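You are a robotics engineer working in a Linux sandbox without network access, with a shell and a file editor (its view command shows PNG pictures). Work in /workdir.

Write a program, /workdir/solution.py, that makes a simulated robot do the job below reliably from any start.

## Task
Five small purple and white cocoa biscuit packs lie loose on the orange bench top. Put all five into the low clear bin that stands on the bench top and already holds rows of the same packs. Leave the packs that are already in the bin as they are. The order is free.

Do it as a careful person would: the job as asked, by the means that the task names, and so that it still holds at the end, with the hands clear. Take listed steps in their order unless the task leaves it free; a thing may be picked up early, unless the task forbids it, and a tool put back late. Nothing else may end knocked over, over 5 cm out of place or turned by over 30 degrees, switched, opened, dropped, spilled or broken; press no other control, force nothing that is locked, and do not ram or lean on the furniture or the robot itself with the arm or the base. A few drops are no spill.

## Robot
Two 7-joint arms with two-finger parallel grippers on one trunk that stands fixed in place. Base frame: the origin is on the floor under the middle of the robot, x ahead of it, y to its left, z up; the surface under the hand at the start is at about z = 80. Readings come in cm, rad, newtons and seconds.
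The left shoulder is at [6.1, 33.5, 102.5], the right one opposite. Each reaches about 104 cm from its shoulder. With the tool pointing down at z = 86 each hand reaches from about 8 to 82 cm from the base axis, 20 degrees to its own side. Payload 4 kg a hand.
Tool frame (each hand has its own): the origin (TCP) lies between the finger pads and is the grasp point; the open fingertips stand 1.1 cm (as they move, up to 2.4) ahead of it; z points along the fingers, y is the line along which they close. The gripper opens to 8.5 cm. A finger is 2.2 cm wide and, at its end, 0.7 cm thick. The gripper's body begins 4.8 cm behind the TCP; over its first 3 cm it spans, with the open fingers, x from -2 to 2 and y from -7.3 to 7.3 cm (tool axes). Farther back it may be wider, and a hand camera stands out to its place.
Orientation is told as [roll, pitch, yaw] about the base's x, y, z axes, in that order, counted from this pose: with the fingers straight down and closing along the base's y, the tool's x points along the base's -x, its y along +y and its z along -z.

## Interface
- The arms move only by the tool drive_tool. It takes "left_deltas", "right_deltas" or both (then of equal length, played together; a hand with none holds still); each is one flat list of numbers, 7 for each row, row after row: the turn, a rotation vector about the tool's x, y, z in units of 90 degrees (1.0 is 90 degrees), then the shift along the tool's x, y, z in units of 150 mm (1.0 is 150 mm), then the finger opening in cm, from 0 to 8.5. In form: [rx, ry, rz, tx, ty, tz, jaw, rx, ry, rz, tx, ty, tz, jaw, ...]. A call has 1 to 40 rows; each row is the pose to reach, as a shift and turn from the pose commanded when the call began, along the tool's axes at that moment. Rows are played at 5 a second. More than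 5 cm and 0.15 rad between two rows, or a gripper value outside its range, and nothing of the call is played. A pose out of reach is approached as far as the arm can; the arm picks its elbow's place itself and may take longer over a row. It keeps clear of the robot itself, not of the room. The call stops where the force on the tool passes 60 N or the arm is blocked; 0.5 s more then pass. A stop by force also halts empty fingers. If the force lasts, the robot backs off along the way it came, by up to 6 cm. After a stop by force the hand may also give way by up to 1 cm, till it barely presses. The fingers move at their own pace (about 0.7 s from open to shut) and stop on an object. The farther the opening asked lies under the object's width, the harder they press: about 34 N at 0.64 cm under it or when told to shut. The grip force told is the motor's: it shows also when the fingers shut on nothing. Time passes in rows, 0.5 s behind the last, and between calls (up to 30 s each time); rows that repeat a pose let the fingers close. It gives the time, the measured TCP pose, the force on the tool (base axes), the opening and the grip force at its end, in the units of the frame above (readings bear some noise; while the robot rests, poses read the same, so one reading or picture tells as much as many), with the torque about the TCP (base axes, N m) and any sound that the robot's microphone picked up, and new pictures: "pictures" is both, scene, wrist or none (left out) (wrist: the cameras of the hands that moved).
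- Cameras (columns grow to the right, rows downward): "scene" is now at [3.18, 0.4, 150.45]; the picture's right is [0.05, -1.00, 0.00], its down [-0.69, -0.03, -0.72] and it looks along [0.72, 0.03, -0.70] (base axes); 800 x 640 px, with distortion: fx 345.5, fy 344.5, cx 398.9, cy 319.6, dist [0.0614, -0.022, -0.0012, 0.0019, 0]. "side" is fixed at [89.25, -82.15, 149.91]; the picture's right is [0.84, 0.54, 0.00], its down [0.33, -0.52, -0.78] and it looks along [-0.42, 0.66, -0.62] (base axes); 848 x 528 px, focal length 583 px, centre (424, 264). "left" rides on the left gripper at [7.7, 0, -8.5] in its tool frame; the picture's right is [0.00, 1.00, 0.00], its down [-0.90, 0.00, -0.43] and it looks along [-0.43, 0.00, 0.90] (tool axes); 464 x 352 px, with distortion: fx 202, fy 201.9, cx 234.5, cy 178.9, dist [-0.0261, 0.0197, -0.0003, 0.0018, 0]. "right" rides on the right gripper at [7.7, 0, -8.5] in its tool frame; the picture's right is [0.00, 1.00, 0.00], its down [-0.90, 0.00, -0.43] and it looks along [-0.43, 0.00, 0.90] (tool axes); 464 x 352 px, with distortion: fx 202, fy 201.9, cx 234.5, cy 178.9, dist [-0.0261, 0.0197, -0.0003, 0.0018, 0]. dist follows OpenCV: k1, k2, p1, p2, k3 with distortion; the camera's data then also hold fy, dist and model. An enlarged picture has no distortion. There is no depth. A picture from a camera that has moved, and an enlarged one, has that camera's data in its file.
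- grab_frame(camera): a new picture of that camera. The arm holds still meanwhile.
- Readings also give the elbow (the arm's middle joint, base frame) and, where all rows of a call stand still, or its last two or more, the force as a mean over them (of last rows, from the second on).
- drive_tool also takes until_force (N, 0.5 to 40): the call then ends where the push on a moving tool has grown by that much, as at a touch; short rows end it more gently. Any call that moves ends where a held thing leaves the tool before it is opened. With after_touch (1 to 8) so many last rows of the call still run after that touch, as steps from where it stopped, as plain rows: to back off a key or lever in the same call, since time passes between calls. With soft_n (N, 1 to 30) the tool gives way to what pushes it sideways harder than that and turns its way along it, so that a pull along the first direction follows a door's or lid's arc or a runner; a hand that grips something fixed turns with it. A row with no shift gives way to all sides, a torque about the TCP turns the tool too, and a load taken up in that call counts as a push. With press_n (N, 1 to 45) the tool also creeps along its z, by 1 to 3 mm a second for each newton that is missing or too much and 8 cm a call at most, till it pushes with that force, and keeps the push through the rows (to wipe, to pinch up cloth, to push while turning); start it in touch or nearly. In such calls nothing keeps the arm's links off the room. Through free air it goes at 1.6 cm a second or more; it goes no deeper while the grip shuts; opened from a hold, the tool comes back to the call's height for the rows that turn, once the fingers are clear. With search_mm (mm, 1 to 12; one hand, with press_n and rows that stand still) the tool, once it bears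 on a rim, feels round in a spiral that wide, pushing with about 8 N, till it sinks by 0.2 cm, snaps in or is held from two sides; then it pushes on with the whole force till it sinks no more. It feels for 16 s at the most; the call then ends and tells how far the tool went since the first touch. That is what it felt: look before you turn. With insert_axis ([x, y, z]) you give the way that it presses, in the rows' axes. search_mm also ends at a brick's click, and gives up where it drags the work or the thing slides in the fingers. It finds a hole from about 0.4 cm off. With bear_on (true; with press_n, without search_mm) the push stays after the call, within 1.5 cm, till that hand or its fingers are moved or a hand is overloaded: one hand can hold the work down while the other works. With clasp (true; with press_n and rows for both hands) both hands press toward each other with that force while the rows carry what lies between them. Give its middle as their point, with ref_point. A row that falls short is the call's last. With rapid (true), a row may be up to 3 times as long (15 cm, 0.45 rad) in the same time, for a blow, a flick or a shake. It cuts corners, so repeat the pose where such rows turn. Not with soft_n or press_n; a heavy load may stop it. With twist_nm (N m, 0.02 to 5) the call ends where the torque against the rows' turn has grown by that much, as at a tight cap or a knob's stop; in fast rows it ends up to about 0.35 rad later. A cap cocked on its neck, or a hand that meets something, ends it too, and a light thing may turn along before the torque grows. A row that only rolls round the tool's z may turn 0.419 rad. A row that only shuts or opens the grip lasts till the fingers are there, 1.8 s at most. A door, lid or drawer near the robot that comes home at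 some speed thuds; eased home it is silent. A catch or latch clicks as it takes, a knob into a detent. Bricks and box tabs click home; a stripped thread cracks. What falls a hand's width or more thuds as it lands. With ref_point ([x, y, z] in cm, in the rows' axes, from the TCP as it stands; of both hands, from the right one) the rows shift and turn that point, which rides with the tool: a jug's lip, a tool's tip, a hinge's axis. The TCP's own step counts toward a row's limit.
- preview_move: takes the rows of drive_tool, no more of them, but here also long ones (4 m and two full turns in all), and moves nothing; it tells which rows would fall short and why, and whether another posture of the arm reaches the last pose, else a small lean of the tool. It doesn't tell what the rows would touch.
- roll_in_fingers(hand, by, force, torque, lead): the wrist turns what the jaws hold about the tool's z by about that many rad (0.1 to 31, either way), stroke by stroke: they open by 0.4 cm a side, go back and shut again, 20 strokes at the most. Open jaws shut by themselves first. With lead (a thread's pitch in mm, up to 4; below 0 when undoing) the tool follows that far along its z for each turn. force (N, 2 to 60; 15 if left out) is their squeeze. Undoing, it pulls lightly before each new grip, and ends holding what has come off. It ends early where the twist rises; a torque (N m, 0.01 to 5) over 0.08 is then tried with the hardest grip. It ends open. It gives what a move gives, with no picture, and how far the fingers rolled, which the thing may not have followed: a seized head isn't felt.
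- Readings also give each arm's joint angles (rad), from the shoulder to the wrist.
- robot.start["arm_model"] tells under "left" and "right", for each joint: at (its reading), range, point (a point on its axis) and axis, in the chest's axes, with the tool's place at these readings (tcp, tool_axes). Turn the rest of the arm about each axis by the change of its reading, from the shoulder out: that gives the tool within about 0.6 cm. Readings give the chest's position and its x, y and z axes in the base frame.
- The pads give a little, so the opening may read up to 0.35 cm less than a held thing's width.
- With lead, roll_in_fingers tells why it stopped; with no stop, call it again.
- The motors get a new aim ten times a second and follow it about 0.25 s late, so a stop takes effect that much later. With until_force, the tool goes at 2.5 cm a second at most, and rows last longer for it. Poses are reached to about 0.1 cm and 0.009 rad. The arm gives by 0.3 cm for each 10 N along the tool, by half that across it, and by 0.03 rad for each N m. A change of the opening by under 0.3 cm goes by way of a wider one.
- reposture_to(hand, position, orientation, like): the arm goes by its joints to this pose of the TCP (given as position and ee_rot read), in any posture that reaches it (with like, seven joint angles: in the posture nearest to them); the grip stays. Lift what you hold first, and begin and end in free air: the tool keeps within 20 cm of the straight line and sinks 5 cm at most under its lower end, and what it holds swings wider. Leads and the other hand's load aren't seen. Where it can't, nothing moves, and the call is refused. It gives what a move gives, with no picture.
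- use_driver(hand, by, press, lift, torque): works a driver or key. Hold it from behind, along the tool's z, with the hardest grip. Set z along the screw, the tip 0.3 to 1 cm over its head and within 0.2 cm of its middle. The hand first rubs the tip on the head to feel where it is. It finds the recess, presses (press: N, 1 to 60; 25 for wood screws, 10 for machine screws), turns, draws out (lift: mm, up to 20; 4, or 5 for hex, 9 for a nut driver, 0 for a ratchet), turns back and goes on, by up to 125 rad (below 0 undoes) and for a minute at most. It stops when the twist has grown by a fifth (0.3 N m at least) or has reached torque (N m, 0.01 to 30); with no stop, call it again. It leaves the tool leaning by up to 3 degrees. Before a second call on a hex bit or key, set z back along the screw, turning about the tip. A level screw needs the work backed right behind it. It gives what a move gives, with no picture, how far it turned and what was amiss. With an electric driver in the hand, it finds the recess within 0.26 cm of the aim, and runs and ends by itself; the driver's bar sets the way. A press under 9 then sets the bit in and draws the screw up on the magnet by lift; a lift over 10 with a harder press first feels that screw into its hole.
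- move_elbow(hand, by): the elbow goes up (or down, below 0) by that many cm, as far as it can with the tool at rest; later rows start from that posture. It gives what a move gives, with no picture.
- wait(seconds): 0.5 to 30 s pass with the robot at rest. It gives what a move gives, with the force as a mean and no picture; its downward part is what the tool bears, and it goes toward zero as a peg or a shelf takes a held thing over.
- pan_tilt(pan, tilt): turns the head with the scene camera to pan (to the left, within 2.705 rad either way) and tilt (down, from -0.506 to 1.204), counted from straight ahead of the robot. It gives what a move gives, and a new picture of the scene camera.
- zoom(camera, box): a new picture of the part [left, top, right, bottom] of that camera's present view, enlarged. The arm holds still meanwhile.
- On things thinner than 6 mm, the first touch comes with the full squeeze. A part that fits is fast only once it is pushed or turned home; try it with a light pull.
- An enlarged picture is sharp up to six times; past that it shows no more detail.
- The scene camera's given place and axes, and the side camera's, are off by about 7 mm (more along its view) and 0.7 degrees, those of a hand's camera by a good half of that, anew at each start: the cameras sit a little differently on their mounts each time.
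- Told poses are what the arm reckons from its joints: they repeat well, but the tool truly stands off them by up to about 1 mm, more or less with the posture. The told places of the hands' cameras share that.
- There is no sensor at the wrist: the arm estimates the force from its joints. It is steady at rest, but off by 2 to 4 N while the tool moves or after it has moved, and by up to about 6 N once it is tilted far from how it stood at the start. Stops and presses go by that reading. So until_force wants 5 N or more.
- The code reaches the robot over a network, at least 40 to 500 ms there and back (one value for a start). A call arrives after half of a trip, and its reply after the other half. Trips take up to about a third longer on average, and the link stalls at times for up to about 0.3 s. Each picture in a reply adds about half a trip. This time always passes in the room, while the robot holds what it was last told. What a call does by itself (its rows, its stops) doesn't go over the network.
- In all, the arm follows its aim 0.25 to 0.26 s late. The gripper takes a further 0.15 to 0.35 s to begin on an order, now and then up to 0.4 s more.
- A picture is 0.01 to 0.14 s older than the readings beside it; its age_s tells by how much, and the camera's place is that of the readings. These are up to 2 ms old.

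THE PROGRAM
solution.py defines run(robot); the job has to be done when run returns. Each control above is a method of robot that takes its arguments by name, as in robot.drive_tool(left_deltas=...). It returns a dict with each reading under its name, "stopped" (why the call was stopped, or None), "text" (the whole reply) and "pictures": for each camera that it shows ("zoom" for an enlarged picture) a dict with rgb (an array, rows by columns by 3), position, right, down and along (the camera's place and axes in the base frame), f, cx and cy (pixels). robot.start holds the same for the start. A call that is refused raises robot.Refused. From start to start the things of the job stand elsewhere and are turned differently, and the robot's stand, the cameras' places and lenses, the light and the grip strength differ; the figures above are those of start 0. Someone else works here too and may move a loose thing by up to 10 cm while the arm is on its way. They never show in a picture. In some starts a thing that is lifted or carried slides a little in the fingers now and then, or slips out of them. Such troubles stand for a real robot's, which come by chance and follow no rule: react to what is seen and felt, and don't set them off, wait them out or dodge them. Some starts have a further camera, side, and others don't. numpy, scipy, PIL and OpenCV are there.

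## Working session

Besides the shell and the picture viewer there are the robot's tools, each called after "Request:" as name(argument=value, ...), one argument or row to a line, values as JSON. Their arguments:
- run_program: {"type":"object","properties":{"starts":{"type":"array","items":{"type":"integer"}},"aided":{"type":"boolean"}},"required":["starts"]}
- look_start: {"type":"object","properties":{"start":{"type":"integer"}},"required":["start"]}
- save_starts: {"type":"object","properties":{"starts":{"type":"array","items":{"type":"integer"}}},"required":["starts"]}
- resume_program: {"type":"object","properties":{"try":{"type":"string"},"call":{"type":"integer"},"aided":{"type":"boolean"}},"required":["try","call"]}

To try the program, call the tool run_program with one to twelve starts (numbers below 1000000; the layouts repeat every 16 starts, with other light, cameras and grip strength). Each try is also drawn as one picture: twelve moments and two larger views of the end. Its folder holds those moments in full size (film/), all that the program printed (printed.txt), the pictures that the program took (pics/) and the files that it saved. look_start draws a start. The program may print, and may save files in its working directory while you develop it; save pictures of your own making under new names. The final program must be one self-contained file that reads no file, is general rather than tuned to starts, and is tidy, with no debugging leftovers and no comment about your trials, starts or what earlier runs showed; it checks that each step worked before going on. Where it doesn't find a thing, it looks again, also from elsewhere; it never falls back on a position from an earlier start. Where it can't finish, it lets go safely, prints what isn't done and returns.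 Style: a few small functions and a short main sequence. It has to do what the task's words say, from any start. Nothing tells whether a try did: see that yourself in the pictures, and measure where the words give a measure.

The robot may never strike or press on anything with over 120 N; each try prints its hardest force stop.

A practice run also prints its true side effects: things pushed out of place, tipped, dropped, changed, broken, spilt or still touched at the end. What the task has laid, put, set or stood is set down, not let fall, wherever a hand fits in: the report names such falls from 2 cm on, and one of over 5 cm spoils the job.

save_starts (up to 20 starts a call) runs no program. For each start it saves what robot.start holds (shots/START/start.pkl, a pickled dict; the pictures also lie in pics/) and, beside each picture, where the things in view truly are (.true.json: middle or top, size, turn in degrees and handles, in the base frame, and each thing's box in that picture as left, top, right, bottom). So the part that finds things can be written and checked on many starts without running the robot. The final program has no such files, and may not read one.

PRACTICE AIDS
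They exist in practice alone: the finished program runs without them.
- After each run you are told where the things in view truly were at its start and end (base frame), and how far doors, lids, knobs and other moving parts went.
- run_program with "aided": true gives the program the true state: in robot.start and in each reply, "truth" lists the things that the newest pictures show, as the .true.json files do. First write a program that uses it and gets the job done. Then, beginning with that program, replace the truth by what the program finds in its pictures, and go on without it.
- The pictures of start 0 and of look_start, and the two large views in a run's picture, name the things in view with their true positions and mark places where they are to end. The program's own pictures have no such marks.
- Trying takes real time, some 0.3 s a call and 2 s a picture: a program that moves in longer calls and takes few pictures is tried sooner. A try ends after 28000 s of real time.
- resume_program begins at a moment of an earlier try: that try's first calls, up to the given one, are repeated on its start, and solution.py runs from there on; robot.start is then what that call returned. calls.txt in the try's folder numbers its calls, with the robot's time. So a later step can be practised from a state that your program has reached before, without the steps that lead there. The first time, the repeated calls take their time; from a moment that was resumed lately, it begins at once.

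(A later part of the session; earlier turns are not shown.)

View /workdir/v/a.png

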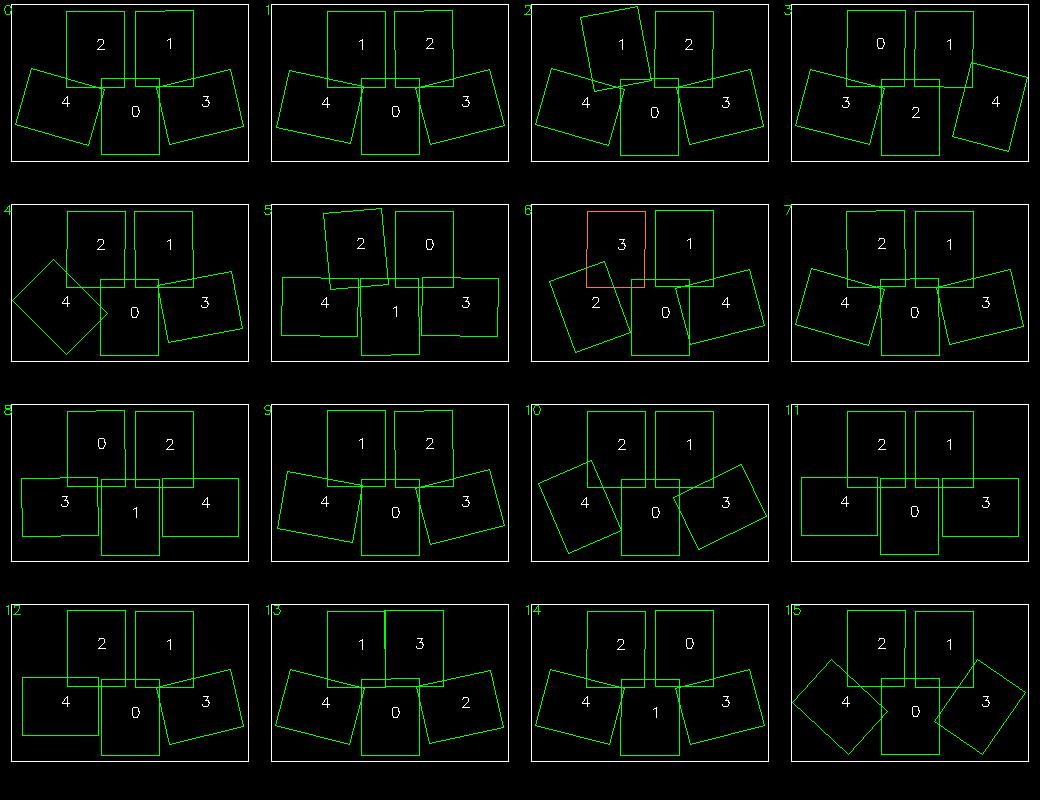

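```bash
cd /workdir && cat -n sol.py
```

```text
     1	"""Put the five loose cocoa biscuit packs into the free end of the clear bin.
     2	
     3	Lengths are in cm and angles in degrees. A thing on the bench is (x, y, turn of its long axis); the
     4	bin's axis points to its free end. A tool pose is (x, y, z, heading, lean, roll): the hand camera
     5	sits on the side of the heading, and the lean swings the fingers toward it.
     6	"""
     7	import cv2
     8	import numpy as np
     9	from scipy import ndimage
    10	from scipy.spatial.transform import Rotation
    11	
    12	PACK_COUNT = 5
    13	BENCH = 80.0
    14	PACK = np.array([3.8, 2.9, 1.05])       # half sizes
    15	BIN = np.array([19.35, 12.0])           # half sizes, to the middle of the walls
    16	RIM, WALL = 11.5, 0.3
    17	STOCK_ALONG = [-8.0, -5.0, -2.0, 1.0, 3.5]      # side profile of the packs already in the bin
    18	STOCK_HEIGHT = [5.8, 5.0, 3.2, 2.6, 2.0]
    19	SLOTS = np.array([(7.9, -7.0), (7.9, 0.0), (7.9, 7.0), (14.7, -3.4), (14.7, 3.4)])
    20	
    21	SHOULDER = np.array([6.1, 33.5, 102.5])
    22	UPPER_ARM, FOREARM, WRIST_TO_TCP, REACH = 42.1, 31.4, 31.0, 72.3
    23	OPEN, GRIP = 8.5, 3.8                   # the packs are soft: a harder grip would crease them
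    24	TRAVEL_Z = BENCH + RIM + 5.5
    25	TOUCH_N = 10.0
    26	
    27	
    28	class Setback(Exception):
    29	    """A step did not work out; the job goes on from a fresh look."""
    30	
    31	
    32	# ---------------------------------------------------------------- geometry
    33	
    34	def grid(*axes):
    35	    return np.stack(np.meshgrid(*axes, indexing="ij"), -1).reshape(-1, len(axes)).astype(float)
    36	
    37	
    38	def line(*corners, step=1.0):
    39	    corners = np.array(corners, float)
    40	    return np.vstack([np.linspace(a, b, int(np.linalg.norm(b - a) / step) + 2)
    41	                      for a, b in zip(corners, corners[1:])])
    42	
    43	
    44	def turned(x, y, angle):
    45	    c, s = np.cos(np.radians(angle)), np.sin(np.radians(angle))
    46	    return c * x - s * y, s * x + c * y
    47	
    48	
    49	def from_thing(things, points):
    50	    """Base-frame places of points given as (along, across, height) on one thing or on many."""
    51	    x, y, turn = np.moveaxis(np.asarray(things, float)[..., None, :3], -1, 0)
    52	    along, across, height = np.asarray(points, float).T
    53	    dx, dy = turned(along, across, turn)
    54	    return np.stack(np.broadcast_arrays(x + dx, y + dy, BENCH + height), -1)
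    55	
    56	
    57	def to_thing(thing, points):
    58	    """The inverse of from_thing, as three arrays."""
    59	    return *turned(points[..., 0] - thing[0], points[..., 1] - thing[1], -thing[2]), points[..., 2] - BENCH
    60	
    61	
    62	def beyond(half_sizes, along, across):
    63	    """How far a point lies outside a rectangle (below zero: inside)."""
    64	    return np.maximum(abs(along) - half_sizes[0], abs(across) - half_sizes[1])
    65	
    66	
    67	def tool_axes(poses):
    68	    return Rotation.from_euler("ZYX", poses[..., 3:] * [1, -1, 1] + [0, 0, 180], degrees=True).as_matrix()
    69	
    70	
    71	def from_tool(poses, points):
    72	    return poses[..., None, :3] + np.asarray(points, float) @ np.swapaxes(tool_axes(poses), -1, -2)
    73	
    74	
    75	def fingertip(jaw):
    76	    """How far the fingertips stand ahead of the TCP."""
    77	    return np.interp(jaw, [0, 3.8, 5.8, 7.2, 8.5], [2.4, 2.3, 2.0, 1.6, 1.1])
    78	
    79	
    80	def mirrored(points):
    81	    return np.vstack([np.asarray(points) * signs for signs in grid([1, -1], [1, -1], [1])])
    82	
    83	
    84	def pad_corners(jaw):
    85	    return mirrored(grid([1.05], [jaw / 2, jaw / 2 + 0.7], [fingertip(jaw)]))
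    86	
    87	
    88	def hand_outline(jaw):
    89	    """Tool-frame points on the fingers, their links, the camera and the back of the hand."""
    90	    y, z = jaw / 2, fingertip(jaw)
    91	    finger = line((1.1, y + 1.3, z - 0.6), (1.9, y + 1.3, z - 3.9), (1.4, y + 3.15, z - 4.6),
    92	                  (1.4, 6.8, -7.7), (1.4, 6.8, -9.2), (2.9, 2.9, -10.3), (3.2, 3.2, -20), step=2)
    93	    camera = line((6.5, 1.3, -9.4), (8.8, 1.3, -8.4), (9.8, 1.3, -10.7), step=2)
    94	    back = line((-3.1, 1.8, -8.4), (-5.4, 1.8, -8.4), (-5.4, 1.8, -14), (-4.6, 1.8, -20), step=1.5)
    95	    ends = np.vstack([camera, back])
    96	    return np.unique(np.vstack([pad_corners(jaw), mirrored(finger), ends, ends * [1, -1, 1]]), axis=0)
    97	
    98	
    99	def bulge(along, across):
   100	    """Half the thickness of the pillow-shaped pack."""
   101	    return PACK[2] * np.clip(1 - (along / 3.3) ** 4, 0, 1) * np.clip(1 - (across / PACK[1]) ** 4, 0, 1)
   102	
   103	
   104	def pack_skin(side):
   105	    """A 7 x 5 net of points on a lying pack's top (side 1) or underside (side -1)."""
   106	    along, across = (grid(np.linspace(-1, 1, 7), np.linspace(-1, 1, 5)) * PACK[:2]).T
   107	    return np.stack([along, across, PACK[2] + side * bulge(along, across)], -1)
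   108	
   109	
   110	# ---------------------------------------------------------------- seeing
   111	
   112	def camera_axes(view):
   113	    return np.array([view["right"], view["down"], view["along"]])
   114	
   115	
   116	def project(view, points):
   117	    rays = (points - view["position"]) @ camera_axes(view).T
   118	    x, y = (np.clip(rays[..., i] / np.maximum(rays[..., 2], 1e-3), -2, 2) for i in (0, 1))
   119	    k1, k2, p1, p2, k3 = view.get("dist", np.zeros(5))
   120	    r = np.minimum(x * x + y * y, 3.0)
   121	    gain = 1 + r * (k1 + r * (k2 + r * k3)) + 2 * (p1 * y + p2 * x)
   122	    return np.stack([view["cx"] + view["f"] * (x * gain + p2 * r),
   123	                     view["cy"] + view.get("fy", view["f"]) * (y * gain + p1 * r)], -1)
   124	
   125	
   126	def sample(view, image, points):
   127	    pixels = project(view, points)
   128	    return ndimage.map_coordinates(image, [pixels[..., 1], pixels[..., 0]], order=1)
   129	
   130	
   131	def blur(image, sigma):
   132	    return cv2.GaussianBlur(image.astype(np.float32), (0, 0), sigma)
   133	
   134	
   135	def maximise(score, start, steps, count):
   136	    trials = start + grid(*[np.arange(-count, count + 1) * step for step in steps])
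   137	    values = score(trials)
   138	    return trials[values.argmax()], values.max()
   139	
   140	
   141	def colours(view):
   142	    """Maps of what is pale (not the bench's orange) and of what is purple."""
   143	    r, g, b = cv2.split(blur(view["rgb"], 0.6))
   144	    pale = np.clip(b / (r + 5) / 0.8, 0, 1)
   145	    return pale, np.clip(3 * (r + 3 * b - 4 * g) / (r + g + b + 30), -0.3, 1) * pale ** 2
   146	
   147	
   148	def clutter(view):
   149	    """Map of what is neither the orange bench top nor a glint on it."""
   150	    r, g, b = cv2.split(blur(view["rgb"], 1.0))
   151	    orange = (r - b > 0.15 * r) & (g - b > 0.12 * (r - b)) & (g - b < 0.65 * (r - b))
   152	    return (~orange & (r < 240)).astype(np.float32)
   153	
   154	
   155	def camera_offset(view, pose, jaw):
   156	    """How far a hand camera sits from its told place (tool axes), by where it sees the finger pads."""
   157	    y, z = jaw / 2, fingertip(jaw)
   158	    pad = line((0.95, y + 0.6, z - 0.05), (0.95, y, z - 0.05), (-1.1, y, z), (-1.1, y, z - 3.5), step=0.15)
   159	    pads = from_tool(pose, [pad, pad * [1, -1, 1]])
   160	    tangent = np.gradient(project(view, pads), axis=1)
   161	    outward = tangent[..., ::-1] * [[[-1, 1]], [[1, -1]]] / np.linalg.norm(tangent, axis=-1, keepdims=True)
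   162	
   163	    def contrast(shifts):
   164	        points = pads - (shifts @ camera_axes(view))[:, None, None]
   165	        return sum(sample(view, slopes[1 - i], points) * outward[..., i] for i in (0, 1)).mean((1, 2))
   166	
   167	    shift = np.zeros(3)
   168	    for step, count, sigma in ((0.12, 8, 1.5), (0.03, 4, 0.7)):
   169	        slopes = np.gradient(blur(np.clip(view["rgb"].max(-1), 60, 150), sigma))
   170	        shift, _ = maximise(contrast, shift, (step, step, 2 * step), count)
   171	    return shift @ camera_axes(view) @ tool_axes(pose)
   172	
   173	
   174	def find_packs(view, middle, reach):
   175	    """Packs within reach of a place: pale rectangles with two purple ends on a darker ground."""
   176	    span, cell = np.linspace(-reach, reach, 201, retstep=True)
   177	    spots = grid(middle[0] + span, middle[1] + span, [BENCH + PACK[2]]).reshape(len(span), len(span), 3)
   178	    pale, purple = (sample(view, image, spots) for image in colours(view))
   179	    x, y = np.meshgrid(*[span[abs(span) < 6.01]] * 2, indexing="ij")
   180	
   181	    def mean(image, mask):
   182	        return cv2.filter2D(image, -1, np.float32(mask / mask.sum()))
   183	
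   184	    def likeness(turn):
   185	        along, across = turned(x, y, -turn)
   186	        out = beyond(PACK, along, across)
   187	        face = mean(purple, (out < 0) & (abs(along) < 2.6))
   188	        ends = [np.maximum(mean(purple, (out < 0) & (side * along > 2.9)) - face, 0.003) for side in (1, -1)]
   189	        outline = mean(pale, (out < 0) & (out > -1)) - 0.8 * mean(pale, (out > 0) & (out < 0.8))
   190	        return outline * (ends[0] * ends[1]) ** 0.2
   191	
   192	    turns = np.arange(0, 180, 4)
   193	    scores = np.array([likeness(turn) for turn in turns])
   194	    best = scores.max(0)
   195	    peaks = np.argwhere((best == ndimage.maximum_filter(best, int(7 / cell))) & (best > 0.3))
   196	    return [np.array([*spots[i, j, :2], turns[scores[:, i, j].argmax()], best[i, j]]) for i, j in peaks]
   197	
   198	
   199	def bin_scorer(view, near):
   200	    """score(poses, slack): how well the bin's edges at these poses lie on thin pale lines."""
   201	    corners = BIN * [(-1, 1), (1, 1), (1, -1), (-1, -1), (-1, 1)]
   202	    edges = np.vstack([line(*[(*c, RIM) for c in corners[:4]], step=1.5),
   203	                       line(*[(*c, WALL) for c in corners], step=1.5),
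   204	                       *[line((*c, WALL), (*c, RIM), step=1.5) for c in corners[:4]]])
   205	    per_cm = view["f"] / np.linalg.norm(view["position"] - [near[0], near[1], BENCH + RIM])
   206	    ridges = np.minimum(ndimage.white_tophat(colours(view)[0], int(0.7 * per_cm) + 4) / 0.3, 1)
   207	    ridges -= ndimage.uniform_filter(ridges, int(6 * per_cm) | 1)
   208	    return lambda poses, slack: sample(view, blur(ridges, slack * per_cm), from_thing(poses, edges)).mean(-1)
   209	
   210	
   211	def fit_bin(view, pose):
   212	    """The bin's pose, searched within a few cm of a guess."""
   213	    score = bin_scorer(view, pose)
   214	    for slack, steps, count in ((0.4, (0.6, 0.6, 0.8), 5), (0.2, (0.2, 0.2, 0.5), 4), (0.12, (0.07, 0.07, 0.2), 3)):
   215	        pose, value = maximise(lambda poses: score(poses, slack), pose, steps, count)
   216	    print("bin", pose.round(2), round(value, 3))  # DEV
   217	    if value < 0.1:
   218	        raise Setback("the bin is not seen where it should be")
   219	    return pose
   220	
   221	
   222	def guess_bin(view):
   223	    """Rough pose of the bin: its block of packs gives the place, its edges the turn."""
   224	    spots = grid(np.arange(20, 105, 0.5), np.arange(-75, 75, 0.5), [BENCH + 4]).reshape(170, -1, 3)
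   225	    maps = colours(view)
   226	    pale, purple = (np.maximum(sample(view, image, spots), 0) for image in maps)
   227	    block = ndimage.uniform_filter(pale, 40) - ndimage.uniform_filter(pale, 72)
   228	    block *= ndimage.uniform_filter(purple, 40) * ndimage.uniform_filter(pale * (1 - purple), 40)
   229	    x, y, _ = spots.reshape(-1, 3)[block.argmax()]
   230	    poses = grid(x + np.arange(-5, 6), y + np.arange(-5, 6), np.arange(-180, 180, 3))
   231	    poses[:, :2] = from_thing(poses, [(8, 0, 0)])[:, 0, :2]
   232	    stock = grid(np.arange(-17, 0, 4), [-9, -3.9, 3.9, 9], [4])
   233	    values = bin_scorer(view, (x, y))(poses, 0.4)
   234	    values += sample(view, 0.2 * (maps[0] + maps[1]), from_thing(poses, stock)).mean(-1)
   235	    return poses[values.argmax()]
   236	
   237	
   238	def head_zoom(robot, view, middle, reach):
   239	    """An enlarged head picture of the bench round a place."""
   240	    pixels = project(view, grid(middle[0] + np.array([-reach, reach]), middle[1] + np.array([-reach, reach]),
   241	                                [BENCH, BENCH + RIM]))
   242	    size = np.array(view["rgb"].shape[1::-1])
   243	    box = np.r_[np.clip(pixels.min(0), 0, size - 50), np.clip(pixels.max(0), 50, size)]
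   244	    return robot.zoom(camera="scene", box=[int(v) for v in box])["pictures"]["zoom"]
   245	
   246	
   247	def gap_to_bin(bin_pose, place):
   248	    return beyond(BIN, *to_thing(bin_pose, np.asarray(place))[:2])
   249	
   250	
   251	def loose_only(packs, bin_pose):
   252	    """The packs outside the bin, each once."""
   253	    loose = []
   254	    for pack in packs:
   255	        if gap_to_bin(bin_pose, pack) > 1.5 and all(np.linalg.norm(pack[:2] - p[:2]) > 4 for p in loose):
   256	            loose.append(pack)
   257	    return loose
   258	
   259	
   260	# ---------------------------------------------------------------- planning
   261	
   262	def above(poses, z=TRAVEL_Z):
   263	    return np.where(np.arange(6) == 2, z, poses)
   264	
   265	
   266	def clearance(bin_pose, poses, outline):
   267	    """Least distance of tool-frame points from the bin's walls and from the packs it came with."""
   268	    along, across, height = to_thing(bin_pose, from_tool(poses, outline))
   269	    out = beyond(BIN, along, across)
   270	    own_side = np.sign(gap_to_bin(bin_pose, poses))[..., None]
   271	    walls = np.maximum(own_side * out - WALL / 2, height - RIM)
   272	    stock = np.maximum(np.maximum(out, along - STOCK_ALONG[-1]), height - np.interp(along, STOCK_ALONG, STOCK_HEIGHT))
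   273	    return np.minimum(walls, stock).min(-1)
   274	
   275	
   276	def crowding(room):
   277	    return np.where(room < 0.4, np.inf, 10 * np.maximum(1.4 - room, 0) ** 2)
   278	
   279	
   280	def cheapest(hand, poses, cost, jaw, bin_pose):
   281	    """Index and whole cost of the best pose that the hand can come straight down to."""
   282	    outline = hand_outline(jaw)
   283	    cost = cost + hand.strain(poses)
   284	    few = np.argsort(cost + crowding(clearance(bin_pose, poses, outline)))[:150]
   285	    ways = [hand.within_reach(poses[few] + [0, 0, rise, 0, 0, 0]) for rise in np.arange(0, 13, 1.5)]
   286	    cost = cost[few] + crowding(np.min([clearance(bin_pose, way, outline) for way in ways], 0))
   287	    return few[cost.argmin()], cost.min()
   288	
   289	
   290	def plan_grasp(hand, pack, bin_pose, view=None):
   291	    """(cost, pose, opening) of the best grip: across the pack if there is room, else end to end."""
   292	    free_end = from_thing(bin_pose, [(11, 0, 0)])[0]
   293	    lean_at_bin = np.clip(1.2 * (np.linalg.norm((free_end - hand.shoulder)[:2]) - 64), 0, 30)
   294	    flip, skew, lean, roll, shift = grid([0, 180], np.arange(-30, 31, 10), np.arange(-30, 46, 5),
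   295	                                         [-5, 0, 5], np.arange(-2, 3)).T
   296	    awkward = ((skew / 10) ** 2 + 0.8 * abs(roll) + 1.5 * shift ** 2 + abs(lean - lean_at_bin) / 15
   297	               + np.maximum(lean - 30, 0) / 2)
   298	    plans = []
   299	    for turn, jaw, cost in ((0, 7.4, awkward), (90, 8.2, awkward + 6)):
   300	        poses = np.c_[np.zeros((len(lean), 3)), hand.wrap(pack[2] + turn + flip + skew), lean, roll]
   301	        poses[:, :2] = pack[:2] + np.stack(turned(shift, 0, poses[:, 3]), -1) - 1.3 * tool_axes(poses)[:, :2, 2]
   302	        poses[:, 2] = BENCH + 0.15 - from_tool(poses, pad_corners(GRIP))[..., 2].min(-1)
   303	        if view is not None:
   304	            under_fingers = mirrored(grid([0.3, 1.0], jaw / 2 + np.array([0.3, 0.8, 1.3]), [1.0]))
   305	            cost = cost + 15 * sample(view, clutter(view), from_tool(poses, under_fingers)).mean(-1)
   306	        best, cost = cheapest(hand, poses, cost, jaw, bin_pose)
   307	        plans.append((cost, poses[best], jaw))
   308	    return min(plans, key=lambda plan: plan[0])
   309	
   310	
   311	def support(stowed, along, across):
   312	    """Height of the bin's floor, or of the packs laid on it (their thin edges give way)."""
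   313	    height = np.full(along.shape, WALL)
   314	    for x, y, turn, middle in stowed:
   315	        height = np.maximum(height, (middle + PACK[2]) * bulge(*turned(along - x, across - y, -turn)) / PACK[2])
   316	    return height
   317	
   318	
   319	def plan_release(hand, grasp, load, jaw, bin_pose, stowed):
   320	    """Tool pose that lays the held pack lowest and tidiest, and where in the bin it then lies.
   321	
   322	    load is the pack's underside in the tool frame."""
   323	    slot, du, dv, heading, tip, roll = grid(range(len(SLOTS)), [-0.8, 0, 1], [-1, 0, 1], np.arange(0, 360, 15),
   324	                                            np.arange(-30, 31, 10), [-14, 0, 14]).T
   325	    poses = np.c_[np.zeros((len(tip), 3)), hand.wrap(bin_pose[2] + heading), np.clip(grasp[4] + tip, -30, 50), roll]
   326	    places = np.c_[SLOTS[slot.astype(int)] + np.c_[du, dv], np.full(len(tip), 1.0)]
   327	    poses[:, :3] = from_thing(bin_pose, places) - tool_axes(poses) @ load.mean(0)
   328	    keep = np.isfinite(hand.strain(poses)) & (clearance(bin_pose, poses, load[[0, 4, -5, -1]]) > 0.55)
   329	    if not keep.any():
   330	        raise Setback("the bin's free end is out of reach")
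   331	    poses, awkward = poses[keep], (0.7 * np.hypot(du, dv) + (tip / 25) ** 2 + abs(roll) / 30)[keep]
   332	
   333	    u, v, height = to_thing(bin_pose, from_tool(poses, np.vstack([load, pad_corners(GRIP)])))
   334	    rise = (support(stowed, u, v) - height).max(-1) + 0.3
   335	    poses[:, 2] += rise
   336	    u, v, height = (a[:, :len(load)] for a in (u, v, height + rise[:, None]))
   337	    turn = np.arctan2(v[:, -5] - v[:, 0], u[:, -5] - u[:, 0])
   338	    under = support(stowed, u, v)
   339	    lying = np.c_[u.mean(-1), v.mean(-1), np.degrees(turn), (under - pack_skin(-1)[:, 2]).max(-1) + PACK[2]]
   340	
   341	    cost = awkward + abs(np.sin(2 * turn)) + 2 * height.mean(-1) + 15 * under.mean(-1)
   342	    best, cost = cheapest(hand, poses, cost, jaw, bin_pose)
   343	    if not np.isfinite(cost):
   344	        raise Setback("the hand finds no room in the bin")
   345	    return poses[best], lying[best]
   346	
   347	
   348	# ---------------------------------------------------------------- moving
   349	
   350	class Hand:
   351	    def __init__(self, robot, name):
   352	        self.robot, self.name = robot, name
   353	        self.side = 1 if name == "left" else -1
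   354	        self.shoulder = SHOULDER * [1, self.side, 1]
   355	        self.read(robot.start)
   356	        self.jaw = min(robot.start[name + "_width"], OPEN)
   357	        self.offset = np.zeros(3)
   358	        self.offset = camera_offset(self.look(), self.pose, self.jaw)
   359	
   360	    def wrap(self, heading):
   361	        """The heading as a number in the one full turn that the wrist can cover."""
   362	        return (heading + 180 + 25 * self.side) % 360 - 180 - 25 * self.side
   363	
   364	    def read(self, reply):
   365	        roll, pitch, yaw = np.degrees(reply[self.name + "_ee_rot"])
   366	        self.pose = np.array([*reply[self.name + "_position"], self.wrap(yaw + 180), pitch, -roll])
   367	        self.squeeze = reply[self.name + "_finger_force"]
   368	
   369	    def look(self):
   370	        view = self.robot.grab_frame(camera=self.name)["pictures"][self.name]
   371	        return dict(view, position=view["position"] + tool_axes(self.pose) @ self.offset)
   372	
   373	    def wrist(self, poses):
   374	        """The wrist's place, counted from the shoulder."""
   375	        return poses[..., :3] - WRIST_TO_TCP * tool_axes(poses)[..., 2] - self.shoulder
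   376	
   377	    def strain(self, poses):
   378	        """Cost of these poses for the arm, with its elbow up; infinite where it can't take them."""
   379	        fingers = tool_axes(poses)[..., 2]
   380	        x, y, height = self.wrist(poses).T
   381	        span, bearing = np.hypot(x, y), np.degrees(np.arctan2(y, x))
   382	        length = np.hypot(span, height)
   383	        at_wrist = np.arccos(np.clip((length ** 2 + FOREARM ** 2 - UPPER_ARM ** 2) / (2 * length * FOREARM), -1, 1))
   384	        outward, _ = turned(fingers[:, 0], fingers[:, 1], -bearing)
   385	        bend = np.degrees(np.arctan2(height, span) - at_wrist - np.arctan2(fingers[:, 2], outward))
   386	        twist = abs(poses[:, 3] - bearing)
   387	        fine = (length < REACH) & (span > 20) & (bend > 12) & (bend < 105) & (twist < 150)
   388	        return np.where(fine, (twist / 110) ** 4, np.inf)
   389	
   390	    def within_reach(self, poses):
   391	        """The poses, with the tool leant about the TCP as far as it takes to reach them."""
   392	        poses = poses.copy()
   393	        for _ in range(6):
   394	            wrist = self.wrist(poses)
   395	            tilt = np.degrees(np.maximum(np.linalg.norm(wrist, axis=-1) - REACH, 0) / WRIST_TO_TCP)
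   396	            bearing = np.degrees(np.arctan2(wrist[:, 1], wrist[:, 0]))
   397	            poses[:, 4:] += np.stack(turned(tilt, 0, bearing - poses[:, 3]), -1)
   398	        return poses
   399	
   400	    def path(self, poses, step):
   401	        """Poses one row apart, from here through the given ones."""
   402	        rows = []
   403	        for a, b in zip([self.pose, *poses], poses):
   404	            count = max(np.linalg.norm((b - a)[:3]) / step, abs(b - a)[3:].sum() / 8)
   405	            rows.extend(np.linspace(a, b, int(count) + 2)[1:])
   406	        return self.within_reach(np.array(rows))
   407	
   408	    def move(self, *poses, jaw=None, step=3.5, **options):
   409	        """Drive through the poses; raises Setback unless the tool arrives."""
   410	        self.jaw = self.jaw if jaw is None else jaw
   411	        path = self.path(poses, step)
   412	        for rows in np.array_split(path, len(path) // 40 + 1):
   413	            axes = tool_axes(self.pose)
   414	            turns = Rotation.from_matrix(axes.T @ tool_axes(rows)).as_rotvec() / (np.pi / 2)
   415	            deltas = np.c_[turns, (rows[:, :3] - self.pose[:3]) @ axes / 15, np.full(len(rows), self.jaw)]
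   416	            reply = self.robot.drive_tool(**{self.name + "_deltas": deltas.ravel().tolist()}, **options)
   417	            self.read(reply)
   418	            miss = abs(self.pose - rows[-1])
   419	            if miss[:3].max() > 0.7 or miss[3:].max() > 4:
   420	                raise Setback(f"the {self.name} hand did not arrive ({reply['stopped'] or 'out of reach'})")
   421	
   422	    def set_jaw(self, jaw):
   423	        self.move(self.pose, jaw=jaw)
   424	
   425	    def lower(self, pose, bin_pose):
   426	        """Come straight down on a pose, slowly and by feel wherever something is near."""
   427	        near_bin = bin_clearance(bin_pose, from_tool(pose, hand_outline(self.jaw)), gap_to_bin(bin_pose, pose) < 0) < 2.5
   428	        self.move(above(pose), above(pose, pose[2] + (11 if near_bin else 4)), step=2.5)
   429	        self.move(pose, step=0.5, until_force=TOUCH_N)
   430	
   431	    def park(self):
   432	        """Rise, then go where the head sees past the arm."""
   433	        rest = np.array([30, 55 * self.side, 110, 0, 0, 0], float)
   434	        if abs(self.pose - rest).max() > 2:
   435	            self.move(above(self.pose, max(self.pose[2], TRAVEL_Z)), rest)
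   436	
   437	
   438	# ---------------------------------------------------------------- the job
   439	
   440	class Job:
   441	    def __init__(self, robot):
   442	        self.robot = robot
   443	        self.hands = [Hand(robot, "left"), Hand(robot, "right")]
   444	        self.bin = None
   445	        self.loose = []
   446	        self.stowed = []        # (along, across, turn, height) in the bin
   447	
   448	    def survey(self):
   449	        """Find the bin and the loose packs with the head camera."""
   450	        for hand in self.hands:
   451	            hand.park()
   452	        view = self.robot.pan_tilt(pan=0.0, tilt=0.85)["pictures"]["scene"]
   453	        guess = guess_bin(head_zoom(self.robot, view, (65, 0), 40))
   454	        self.bin = fit_bin(head_zoom(self.robot, view, guess, 25), guess)
   455	        packs = [pack for y in (45, 0, -45)
   456	                 for pack in find_packs(head_zoom(self.robot, view, (65, y), 35), (65, y), 38)]
   457	        self.loose = loose_only(packs, self.bin)
   458	        print("loose", np.round(self.loose, 2))  # DEV
   459	
   460	    def choose(self):
   461	        """The next pack and its hand. The hand farther from the bin goes first, as it has less choice there."""
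   462	        options = []
   463	        for index, pack in enumerate(self.loose):
   464	            costs = [plan_grasp(hand, pack, self.bin)[0] - 0.5 * hand.side * pack[1] for hand in self.hands]
   465	            hand = self.hands[int(np.argmin(costs))]
   466	            turn = hand.side * from_thing(self.bin, [(11, 0, 0)])[0, 1] > 0
   467	            options.append((min(costs) + 0.5 * hand.side * pack[1] + 100 * turn, index, hand))
   468	        cost, index, hand = min(options)
   469	        if not np.isfinite(cost):
   470	            raise Setback("no hand can get at the remaining packs")
   471	        return hand, self.loose.pop(index)
   472	
   473	    def aim(self, hand, pack):
   474	        """Hover over a pack till the hand camera confirms it; gives the pack, the grip and the opening."""
   475	        _, grasp, jaw = plan_grasp(hand, pack, self.bin)
   476	        for _ in range(4):
   477	            hand.move(above(grasp), jaw=jaw)
   478	            view = hand.look()
   479	            if gap_to_bin(self.bin, pack) < 13:
   480	                self.bin = fit_bin(view, self.bin)
   481	            seen = loose_only(find_packs(view, pack, 15), self.bin)
   482	            if not seen:
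   483	                raise Setback("the pack is no longer there")
   484	            expected, pack = pack, min(seen, key=lambda p: np.linalg.norm((p - pack)[:2]))
   485	            cost, grasp, jaw = plan_grasp(hand, pack, self.bin, view)
   486	            print("pack", pack.round(2), "grasp", round(cost, 1), grasp.round(1), jaw)  # DEV
   487	            if not np.isfinite(cost):
   488	                raise Setback("no room to grip the pack")
   489	            if np.linalg.norm((pack - expected)[:2]) < 3:
   490	                return pack, grasp, jaw
   491	        raise Setback("the pack does not lie still")
   492	
   493	    def transfer(self, hand, pack):
   494	        """Take one pack from the bench and lay it in the bin."""
   495	        for other in self.hands:
   496	            if other is not hand:
   497	                other.park()
   498	        pack, grasp, jaw = self.aim(hand, pack)
   499	        hand.jaw = jaw
   500	        hand.lower(grasp, self.bin)
   501	        top, load = ((from_thing(pack, pack_skin(side)) - grasp[:3]) @ tool_axes(grasp) for side in (1, -1))
   502	        if not shows_pack(hand.look(), from_tool(hand.pose, top)):
   503	            raise Setback("the pack is not between the fingers")
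   504	        hand.move(grasp, jaw=GRIP)
   505	        hand.move(above(grasp), step=2.5)
   506	        if not shows_pack(hand.look(), from_tool(hand.pose, top)):
   507	            raise Setback("the pack did not come along")
   508	        release, lying = plan_release(hand, load, jaw - 1, self.bin, self.stowed)
   509	        hand.move(above(release), step=3)
   510	        view = hand.look()
   511	        if not shows_pack(view, from_tool(hand.pose, top)):
   512	            raise Setback("the pack was lost on the way")
   513	        before, self.bin = self.bin, fit_bin(view, self.bin)
   514	        release[:3] = from_thing(self.bin, [to_thing(before, release)])[0]
   515	        release[3] += self.bin[2] - before[2]
   516	        print("release", release.round(1), "lying", lying.round(1), from_thing(self.bin, [lying[[0, 1, 3]]]).round(1))  # DEV
   517	        hand.lower(release, self.bin)
   518	        hand.move(release, jaw=jaw - 1)
   519	        hand.move(above(release), step=2.5)
   520	        if not shows_pack(hand.look(), from_tool(release, top)):
   521	            raise Setback("the pack is not seen where it was laid")
   522	        self.stowed.append(lying)
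   523	
   524	
   525	def shows_pack(view, top):
   526	    """Whether a pack fills the picture where its top is expected."""
   527	    inner = top.mean(0) + 0.7 * (top - top.mean(0))
   528	    share = (sample(view, colours(view)[0], inner) > 0.7).mean()
   529	    print("shows", round(share, 2))  # DEV
   530	    return share > 0.5
   531	
   532	
   533	def run(robot):
   534	    job = Job(robot)
   535	    for _ in range(2 * PACK_COUNT):
   536	        try:
   537	            if not job.loose:
   538	                job.survey()
   539	            if not job.loose:
   540	                break
   541	            job.transfer(*job.choose())
   542	        except (Setback, robot.Refused) as trouble:
   543	            print("Looking again:", trouble)
   544	            job.loose = []
   545	    print(f"{len(job.stowed)} of {PACK_COUNT} packs were laid in the bin.")
```

```bash
cd /workdir && cat solution.py; ls dev runs runs/*; cat dev/base.py
```

```text
import numpy as np, pickle
from scipy.spatial.transform import Rotation as Rot
DOWN=np.diag([-1.,1,-1])
def rz(a): return Rot.from_euler('z',a,degrees=True).as_matrix()
def ry(a): return Rot.from_euler('y',a,degrees=True).as_matrix()
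def rx(a): return Rot.from_euler('x',a,degrees=True).as_matrix()
class B:
    def __init__(s,robot): s.r=robot; s.last=robot.start; s.log=[]
    def pose(s,h): return np.array(s.last[h+'_position']), Rot.from_euler('xyz',s.last[h+'_ee_rot']).as_matrix()@DOWN
    def rows(s,h,p,R,jaw,n=None,step=4):
        p0,R0=s.pose(h); d=R0.T@(np.array(p)-p0); w=Rot.from_matrix(R0.T@R).as_rotvec()
        n=n or int(max(1,np.ceil(np.linalg.norm(d)/step),np.ceil(np.linalg.norm(w)/.14)))
        return [float(v) for k in range(1,n+1) for v in [*(w*k/n/(np.pi/2)),*(d*k/n/15),jaw]]
    def go(s,h,p,R,jaw=8.5,tag=None,n=None,step=4,**kw):
        s.last=s.r.drive_tool(**{h+'_deltas':s.rows(h,p,R,jaw,n,step)},**kw)
        print('GO',h,np.round(p,2),tag); print(s.last['text']); s.log.append((tag,s.last)); return s.last
    def keep(s,tag,rep): s.log.append((tag,rep)); return rep
    def save(s): pickle.dump(s.log,open('log.pkl','wb'))
def proj(c,P):
    d=np.asarray(P,float)-c['position']; z=d@c['along']
    return np.stack([c['cx']+c['f']*(d@c['right'])/z,c['cy']+c['f']*(d@c['down'])/z],-1)
def run(robot):
    b=B(robot)
    b.go('left',[35,45,105],rz(120)@DOWN)
    sd=robot.start['pictures']['side']
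    P=np.array([55,-38,100.])
    v=sd['position']-(P+[0,0,8]); v/=np.linalg.norm(v)
    z=np.array([0,0,-1.]); z-=v*(z@v); z/=np.linalg.norm(z)
    def shot(tag):
        p,R=b.pose('right'); u,w=proj(sd,p-8*R[:,2])
        r=robot.zoom(camera='side',box=[int(u-170),max(0,int(w-106)),int(u+170),int(w+106)]); r['pose']=(p,R); b.keep(tag,r)
    R=np.stack([v,np.cross(z,v),z],1)
    b.go('right',P,rz(-120)@DOWN)
    for j in (8.5,7.2,5.8,3.8,0):
        b.go('right',P,R,jaw=j); shot('gx%.1f'%j)
    R=np.stack([np.cross(v,z),v,z],1)
    b.go('right',P,R,jaw=5.8); shot('gy')
    # end to end grip
    R=rz(43-180)@DOWN
    b.go('right',[54.3,-44.1,92],R,tag='e_hover',pictures='wrist')
    b.go('right',[54.3,-44.1,82.2],R,tag='e_down',step=1.5,pictures='wrist')
    for j in (7,6.5,6,5.5,5,4.5):
        b.go('right',[54.3,-44.1,82.3],R,jaw=j,tag='e%.1f'%j,n=2)
    b.go('right',[54.3,-44.1,88],R,jaw=4.5,tag='e_lift',pictures='wrist'); shot('e_side')
    b.go('right',[54.3,-44.1,82.6],R,jaw=4.5,step=1.5)
    b.go('right',[54.3,-44.1,82.6],R,jaw=8,n=3)
    b.go('right',[54.3,-44.1,95],R,tag='e_up',pictures='wrist')
    # tilted grip
    R=ry(-30)@rz(180)@DOWN
    b.go('left',[69.4,20,92],R,tag='t_hover',pictures='wrist')
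    b.go('left',[69.4,20,82.6],R,jaw=7.3,step=1.5,tag='t_down')
    b.go('left',[69.4,20,82.6],R,jaw=4.0,tag='t_grip',n=3)
    b.go('left',[69.4,20,90],R,jaw=4.0,tag='t_lift',pictures='wrist')
    u,w=proj(sd,[70,20,90]); b.keep('t_side',robot.zoom(camera='side',box=[int(u-80),int(w-50),int(u+80),int(w+50)]))
    b.go('left',[69.4,20,82.8],R,jaw=4.0,step=1.5)
    b.go('left',[69.4,20,82.8],R,jaw=6.0,n=3)
    b.go('left',[69.4,20,95],R,jaw=6.0,tag='t_up',pictures='wrist')
    # squeeze curve
    R=rz(180)@DOWN
    b.go('left',[61,30,92],R)
    b.go('left',[61,30,82.5],R,step=1.5)
    for j in (4.5,4.1,3.7,3.3,2.8,2.0,0):
        b.go('left',[61,30,82.5],R,jaw=j,tag='j%.1f'%j,n=3)
    b.go('left',[61,30,82.5],R,jaw=0,tag='hard',pictures='wrist')
    b.go('left',[61,30,82.5],R,jaw=7,n=4)
    b.go('left',[61,30,92],R,tag='hard_up',pictures='wrist')
    b.save()
dev:
base.py
binshape.py
g.py
mont.py
ov.py
see.py
stock.py
t_all.py
t_mount.py
t_pack.py
t_plan.py
t_rand.py

runs:
002_start0
003_start0

runs/002_start0:
calls.txt
film
film.png
log.pkl
pics
printed.txt
solution.py

runs/003_start0:
calls.txt
film
film.png
log.pkl
pics
printed.txt
solution.py
import numpy as np, pickle
from scipy.spatial.transform import Rotation as Rot
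DOWN=np.diag([-1.,1,-1])
def rz(a): return Rot.from_euler('z',a,degrees=True).as_matrix()
def ry(a): return Rot.from_euler('y',a,degrees=True).as_matrix()
def rx(a): return Rot.from_euler('x',a,degrees=True).as_matrix()
class B:
    def __init__(s,robot): s.r=robot; s.last=robot.start; s.log=[]
    def pose(s,h): return np.array(s.last[h+'_position']), Rot.from_euler('xyz',s.last[h+'_ee_rot']).as_matrix()@DOWN
    def rows(s,h,p,R,jaw,n=None,step=4):
        p0,R0=s.pose(h); d=R0.T@(np.array(p)-p0); w=Rot.from_matrix(R0.T@R).as_rotvec()
        n=n or int(max(1,np.ceil(np.linalg.norm(d)/step),np.ceil(np.linalg.norm(w)/.14)))
        return [float(v) for k in range(1,n+1) for v in [*(w*k/n/(np.pi/2)),*(d*k/n/15),jaw]]
    def go(s,h,p,R,jaw=8.5,tag=None,n=None,step=4,**kw):
        s.last=s.r.drive_tool(**{h+'_deltas':s.rows(h,p,R,jaw,n,step)},**kw)
        print('GO',h,np.round(p,2),tag); print(s.last['text']); s.log.append((tag,s.last)); return s.last
    def keep(s,tag,rep): s.log.append((tag,rep)); return rep
    def save(s): pickle.dump(s.log,open('log.pkl','wb'))
def proj(c,P):
    d=np.asarray(P,float)-c['position']; z=d@c['along']
    return np.stack([c['cx']+c['f']*(d@c['right'])/z,c['cy']+c['f']*(d@c['down'])/z],-1)
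```

```bash
cd /workdir && sed -n 1,60p runs/003_start0/printed.txt | cut -c1-600; echo; cat runs/003_start0/calls.txt | cut -c1-200 | head -70
```

```text
GO left [ 35  45 105] None
clock: 3.7
left_position: [34.95, 45.05, 104.93]
left_ee_rot: [0.006, 0.002, 2.098]
left_wrist_force: [-0.7, 0.3, 0.2]
left_ft_torque: [-0.05, -0.09, 0.0]
left_width: 8.51
left_finger_force: 0.1
left_joint angles: [-0.379, 0.03, 0.021, 1.82, -0.002, 1.297, 1.445]
left_elbow: [7.0, 34.01, 144.5]
right_position: [43.79, -14.2, 110.6]
right_ee_rot: [0.002, 0.0, -0.002]
right_wrist_force: [0.2, 1.2, -0.9]
right_ft_torque: [-0.25, -0.02, -0.16]
right_width: 8.51
right_finger_force: 0.1
right_joint angles: [0.017, 0.319, -0.637, 1.346, 0.188, 1.534, 2.505]
right_elbow: [18.91, -33.4, 142.49]
left joints allow a turn about the tool's z of: [1.571, -4.363]
chest position: [-0.01, 0.01, 102.49]
chest axes: [[1.0, 0.0, 0.0], [0.0, 1.0, 0.0], [0.0, 0.0, 1.0]]
head pan, tilt: [0.045, 0.77]
GO right [ 55. -38. 100.] None
clock: 7.6
left_position: [34.97, 45.0, 104.96]
left_ee_rot: [0.004, -0.002, 2.094]
left_wrist_force: [0.4, -0.5, -1.3]
left_ft_torque: [0.09, 0.0, 0.15]
left_width: 8.51
left_finger_force: 0.1
left_joint angles: [-0.377, 0.028, 0.019, 1.82, 0.0, 1.295, 1.443]
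left_elbow: [6.88, 33.9, 144.51]
right_position: [55.05, -38.05, 100.09]
right_ee_rot: [-0.005, 0.002, -2.093]
right_wrist_force: [1.2, 2.2, 0.2]
right_ft_torque: [-0.42, 0.16, 0.0]
right_width: 8.51
right_finger_force: 0.1
right_joint angles: [-0.169, 0.48, -0.099, 1.379, 0.044, 1.288, 1.117]
right_elbow: [24.99, -36.8, 139.8]
right joints allow a turn about the tool's z of: [5.061, -2.793]
chest position: [-0.01, 0.01, 102.49]
chest axes: [[1.0, 0.0, 0.0], [0.0, 1.0, 0.0], [0.0, 0.0, 1.0]]
head pan, tilt: [0.045, 0.77]
GO right [ 55. -38. 100.] None
clock: 11.4
left_position: [34.97, 45.0, 104.96]
left_ee_rot: [0.004, -0.002, 2.094]
left_wrist_force: [0.3, -0.5, -0.7]
left_ft_torque: [0.01, -0.03, 0.02]
left_width: 8.51
left_finger_force: 0.0
left_joint angles: [-0.377, 0.028, 0.019, 1.82, 0.0, 1.297, 1.443]
left_elbow: [6.88, 33.9, 144.51]
right_position: [54.98, -38.01, 99.99]
right_ee_rot: [-0.006, 0.647, 2.224]
right_wrist_force: [-1.8, 2.2, -0.3]
right_ft_torque: [-0.41, -0.29, -0.19]
right_width: 8.51
right_finger_force: 0.2

1 3.7 s drive_tool
2 7.6 s drive_tool
3 11.4 s drive_tool
4 11.7 s zoom
5 13.5 s drive_tool
6 13.8 s zoom
7 15.5 s drive_tool
8 15.8 s zoom
9 17.5 s drive_tool
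10 17.8 s zoom
11 19.5 s drive_tool
12 19.8 s zoom
13 23.1 s drive_tool
14 23.4 s zoom
15 25.5 s drive_tool
16 27.9 s drive_tool
17 29.7 s drive_tool
18 31.4 s drive_tool
19 33.2 s drive_tool
20 34.4 s drive_tool
21 35.6 s drive_tool
22 37.3 s drive_tool
23 38.5 s drive_tool
24 39.0 s zoom
25 40.8 s drive_tool
26 42.2 s drive_tool
27 44.0 s drive_tool
28 47.4 s drive_tool
29 49.7 s drive_tool
30 51.1 s drive_tool
31 52.3 s drive_tool
32 52.8 s zoom
33 54.8 s drive_tool
34 56.2 s drive_tool
35 57.8 s drive_tool
36 59.6 s drive_tool
37 61.8 s drive_tool
38 63.2 s drive_tool
39 65.1 s drive_tool
40 66.5 s drive_tool
41 68.0 s drive_tool
42 69.9 s drive_tool
43 71.8 s drive_tool
44 73.7 s drive_tool
45 74.8 s drive_tool
46 78.8 s drive_tool
47 80.2 s drive_tool
```

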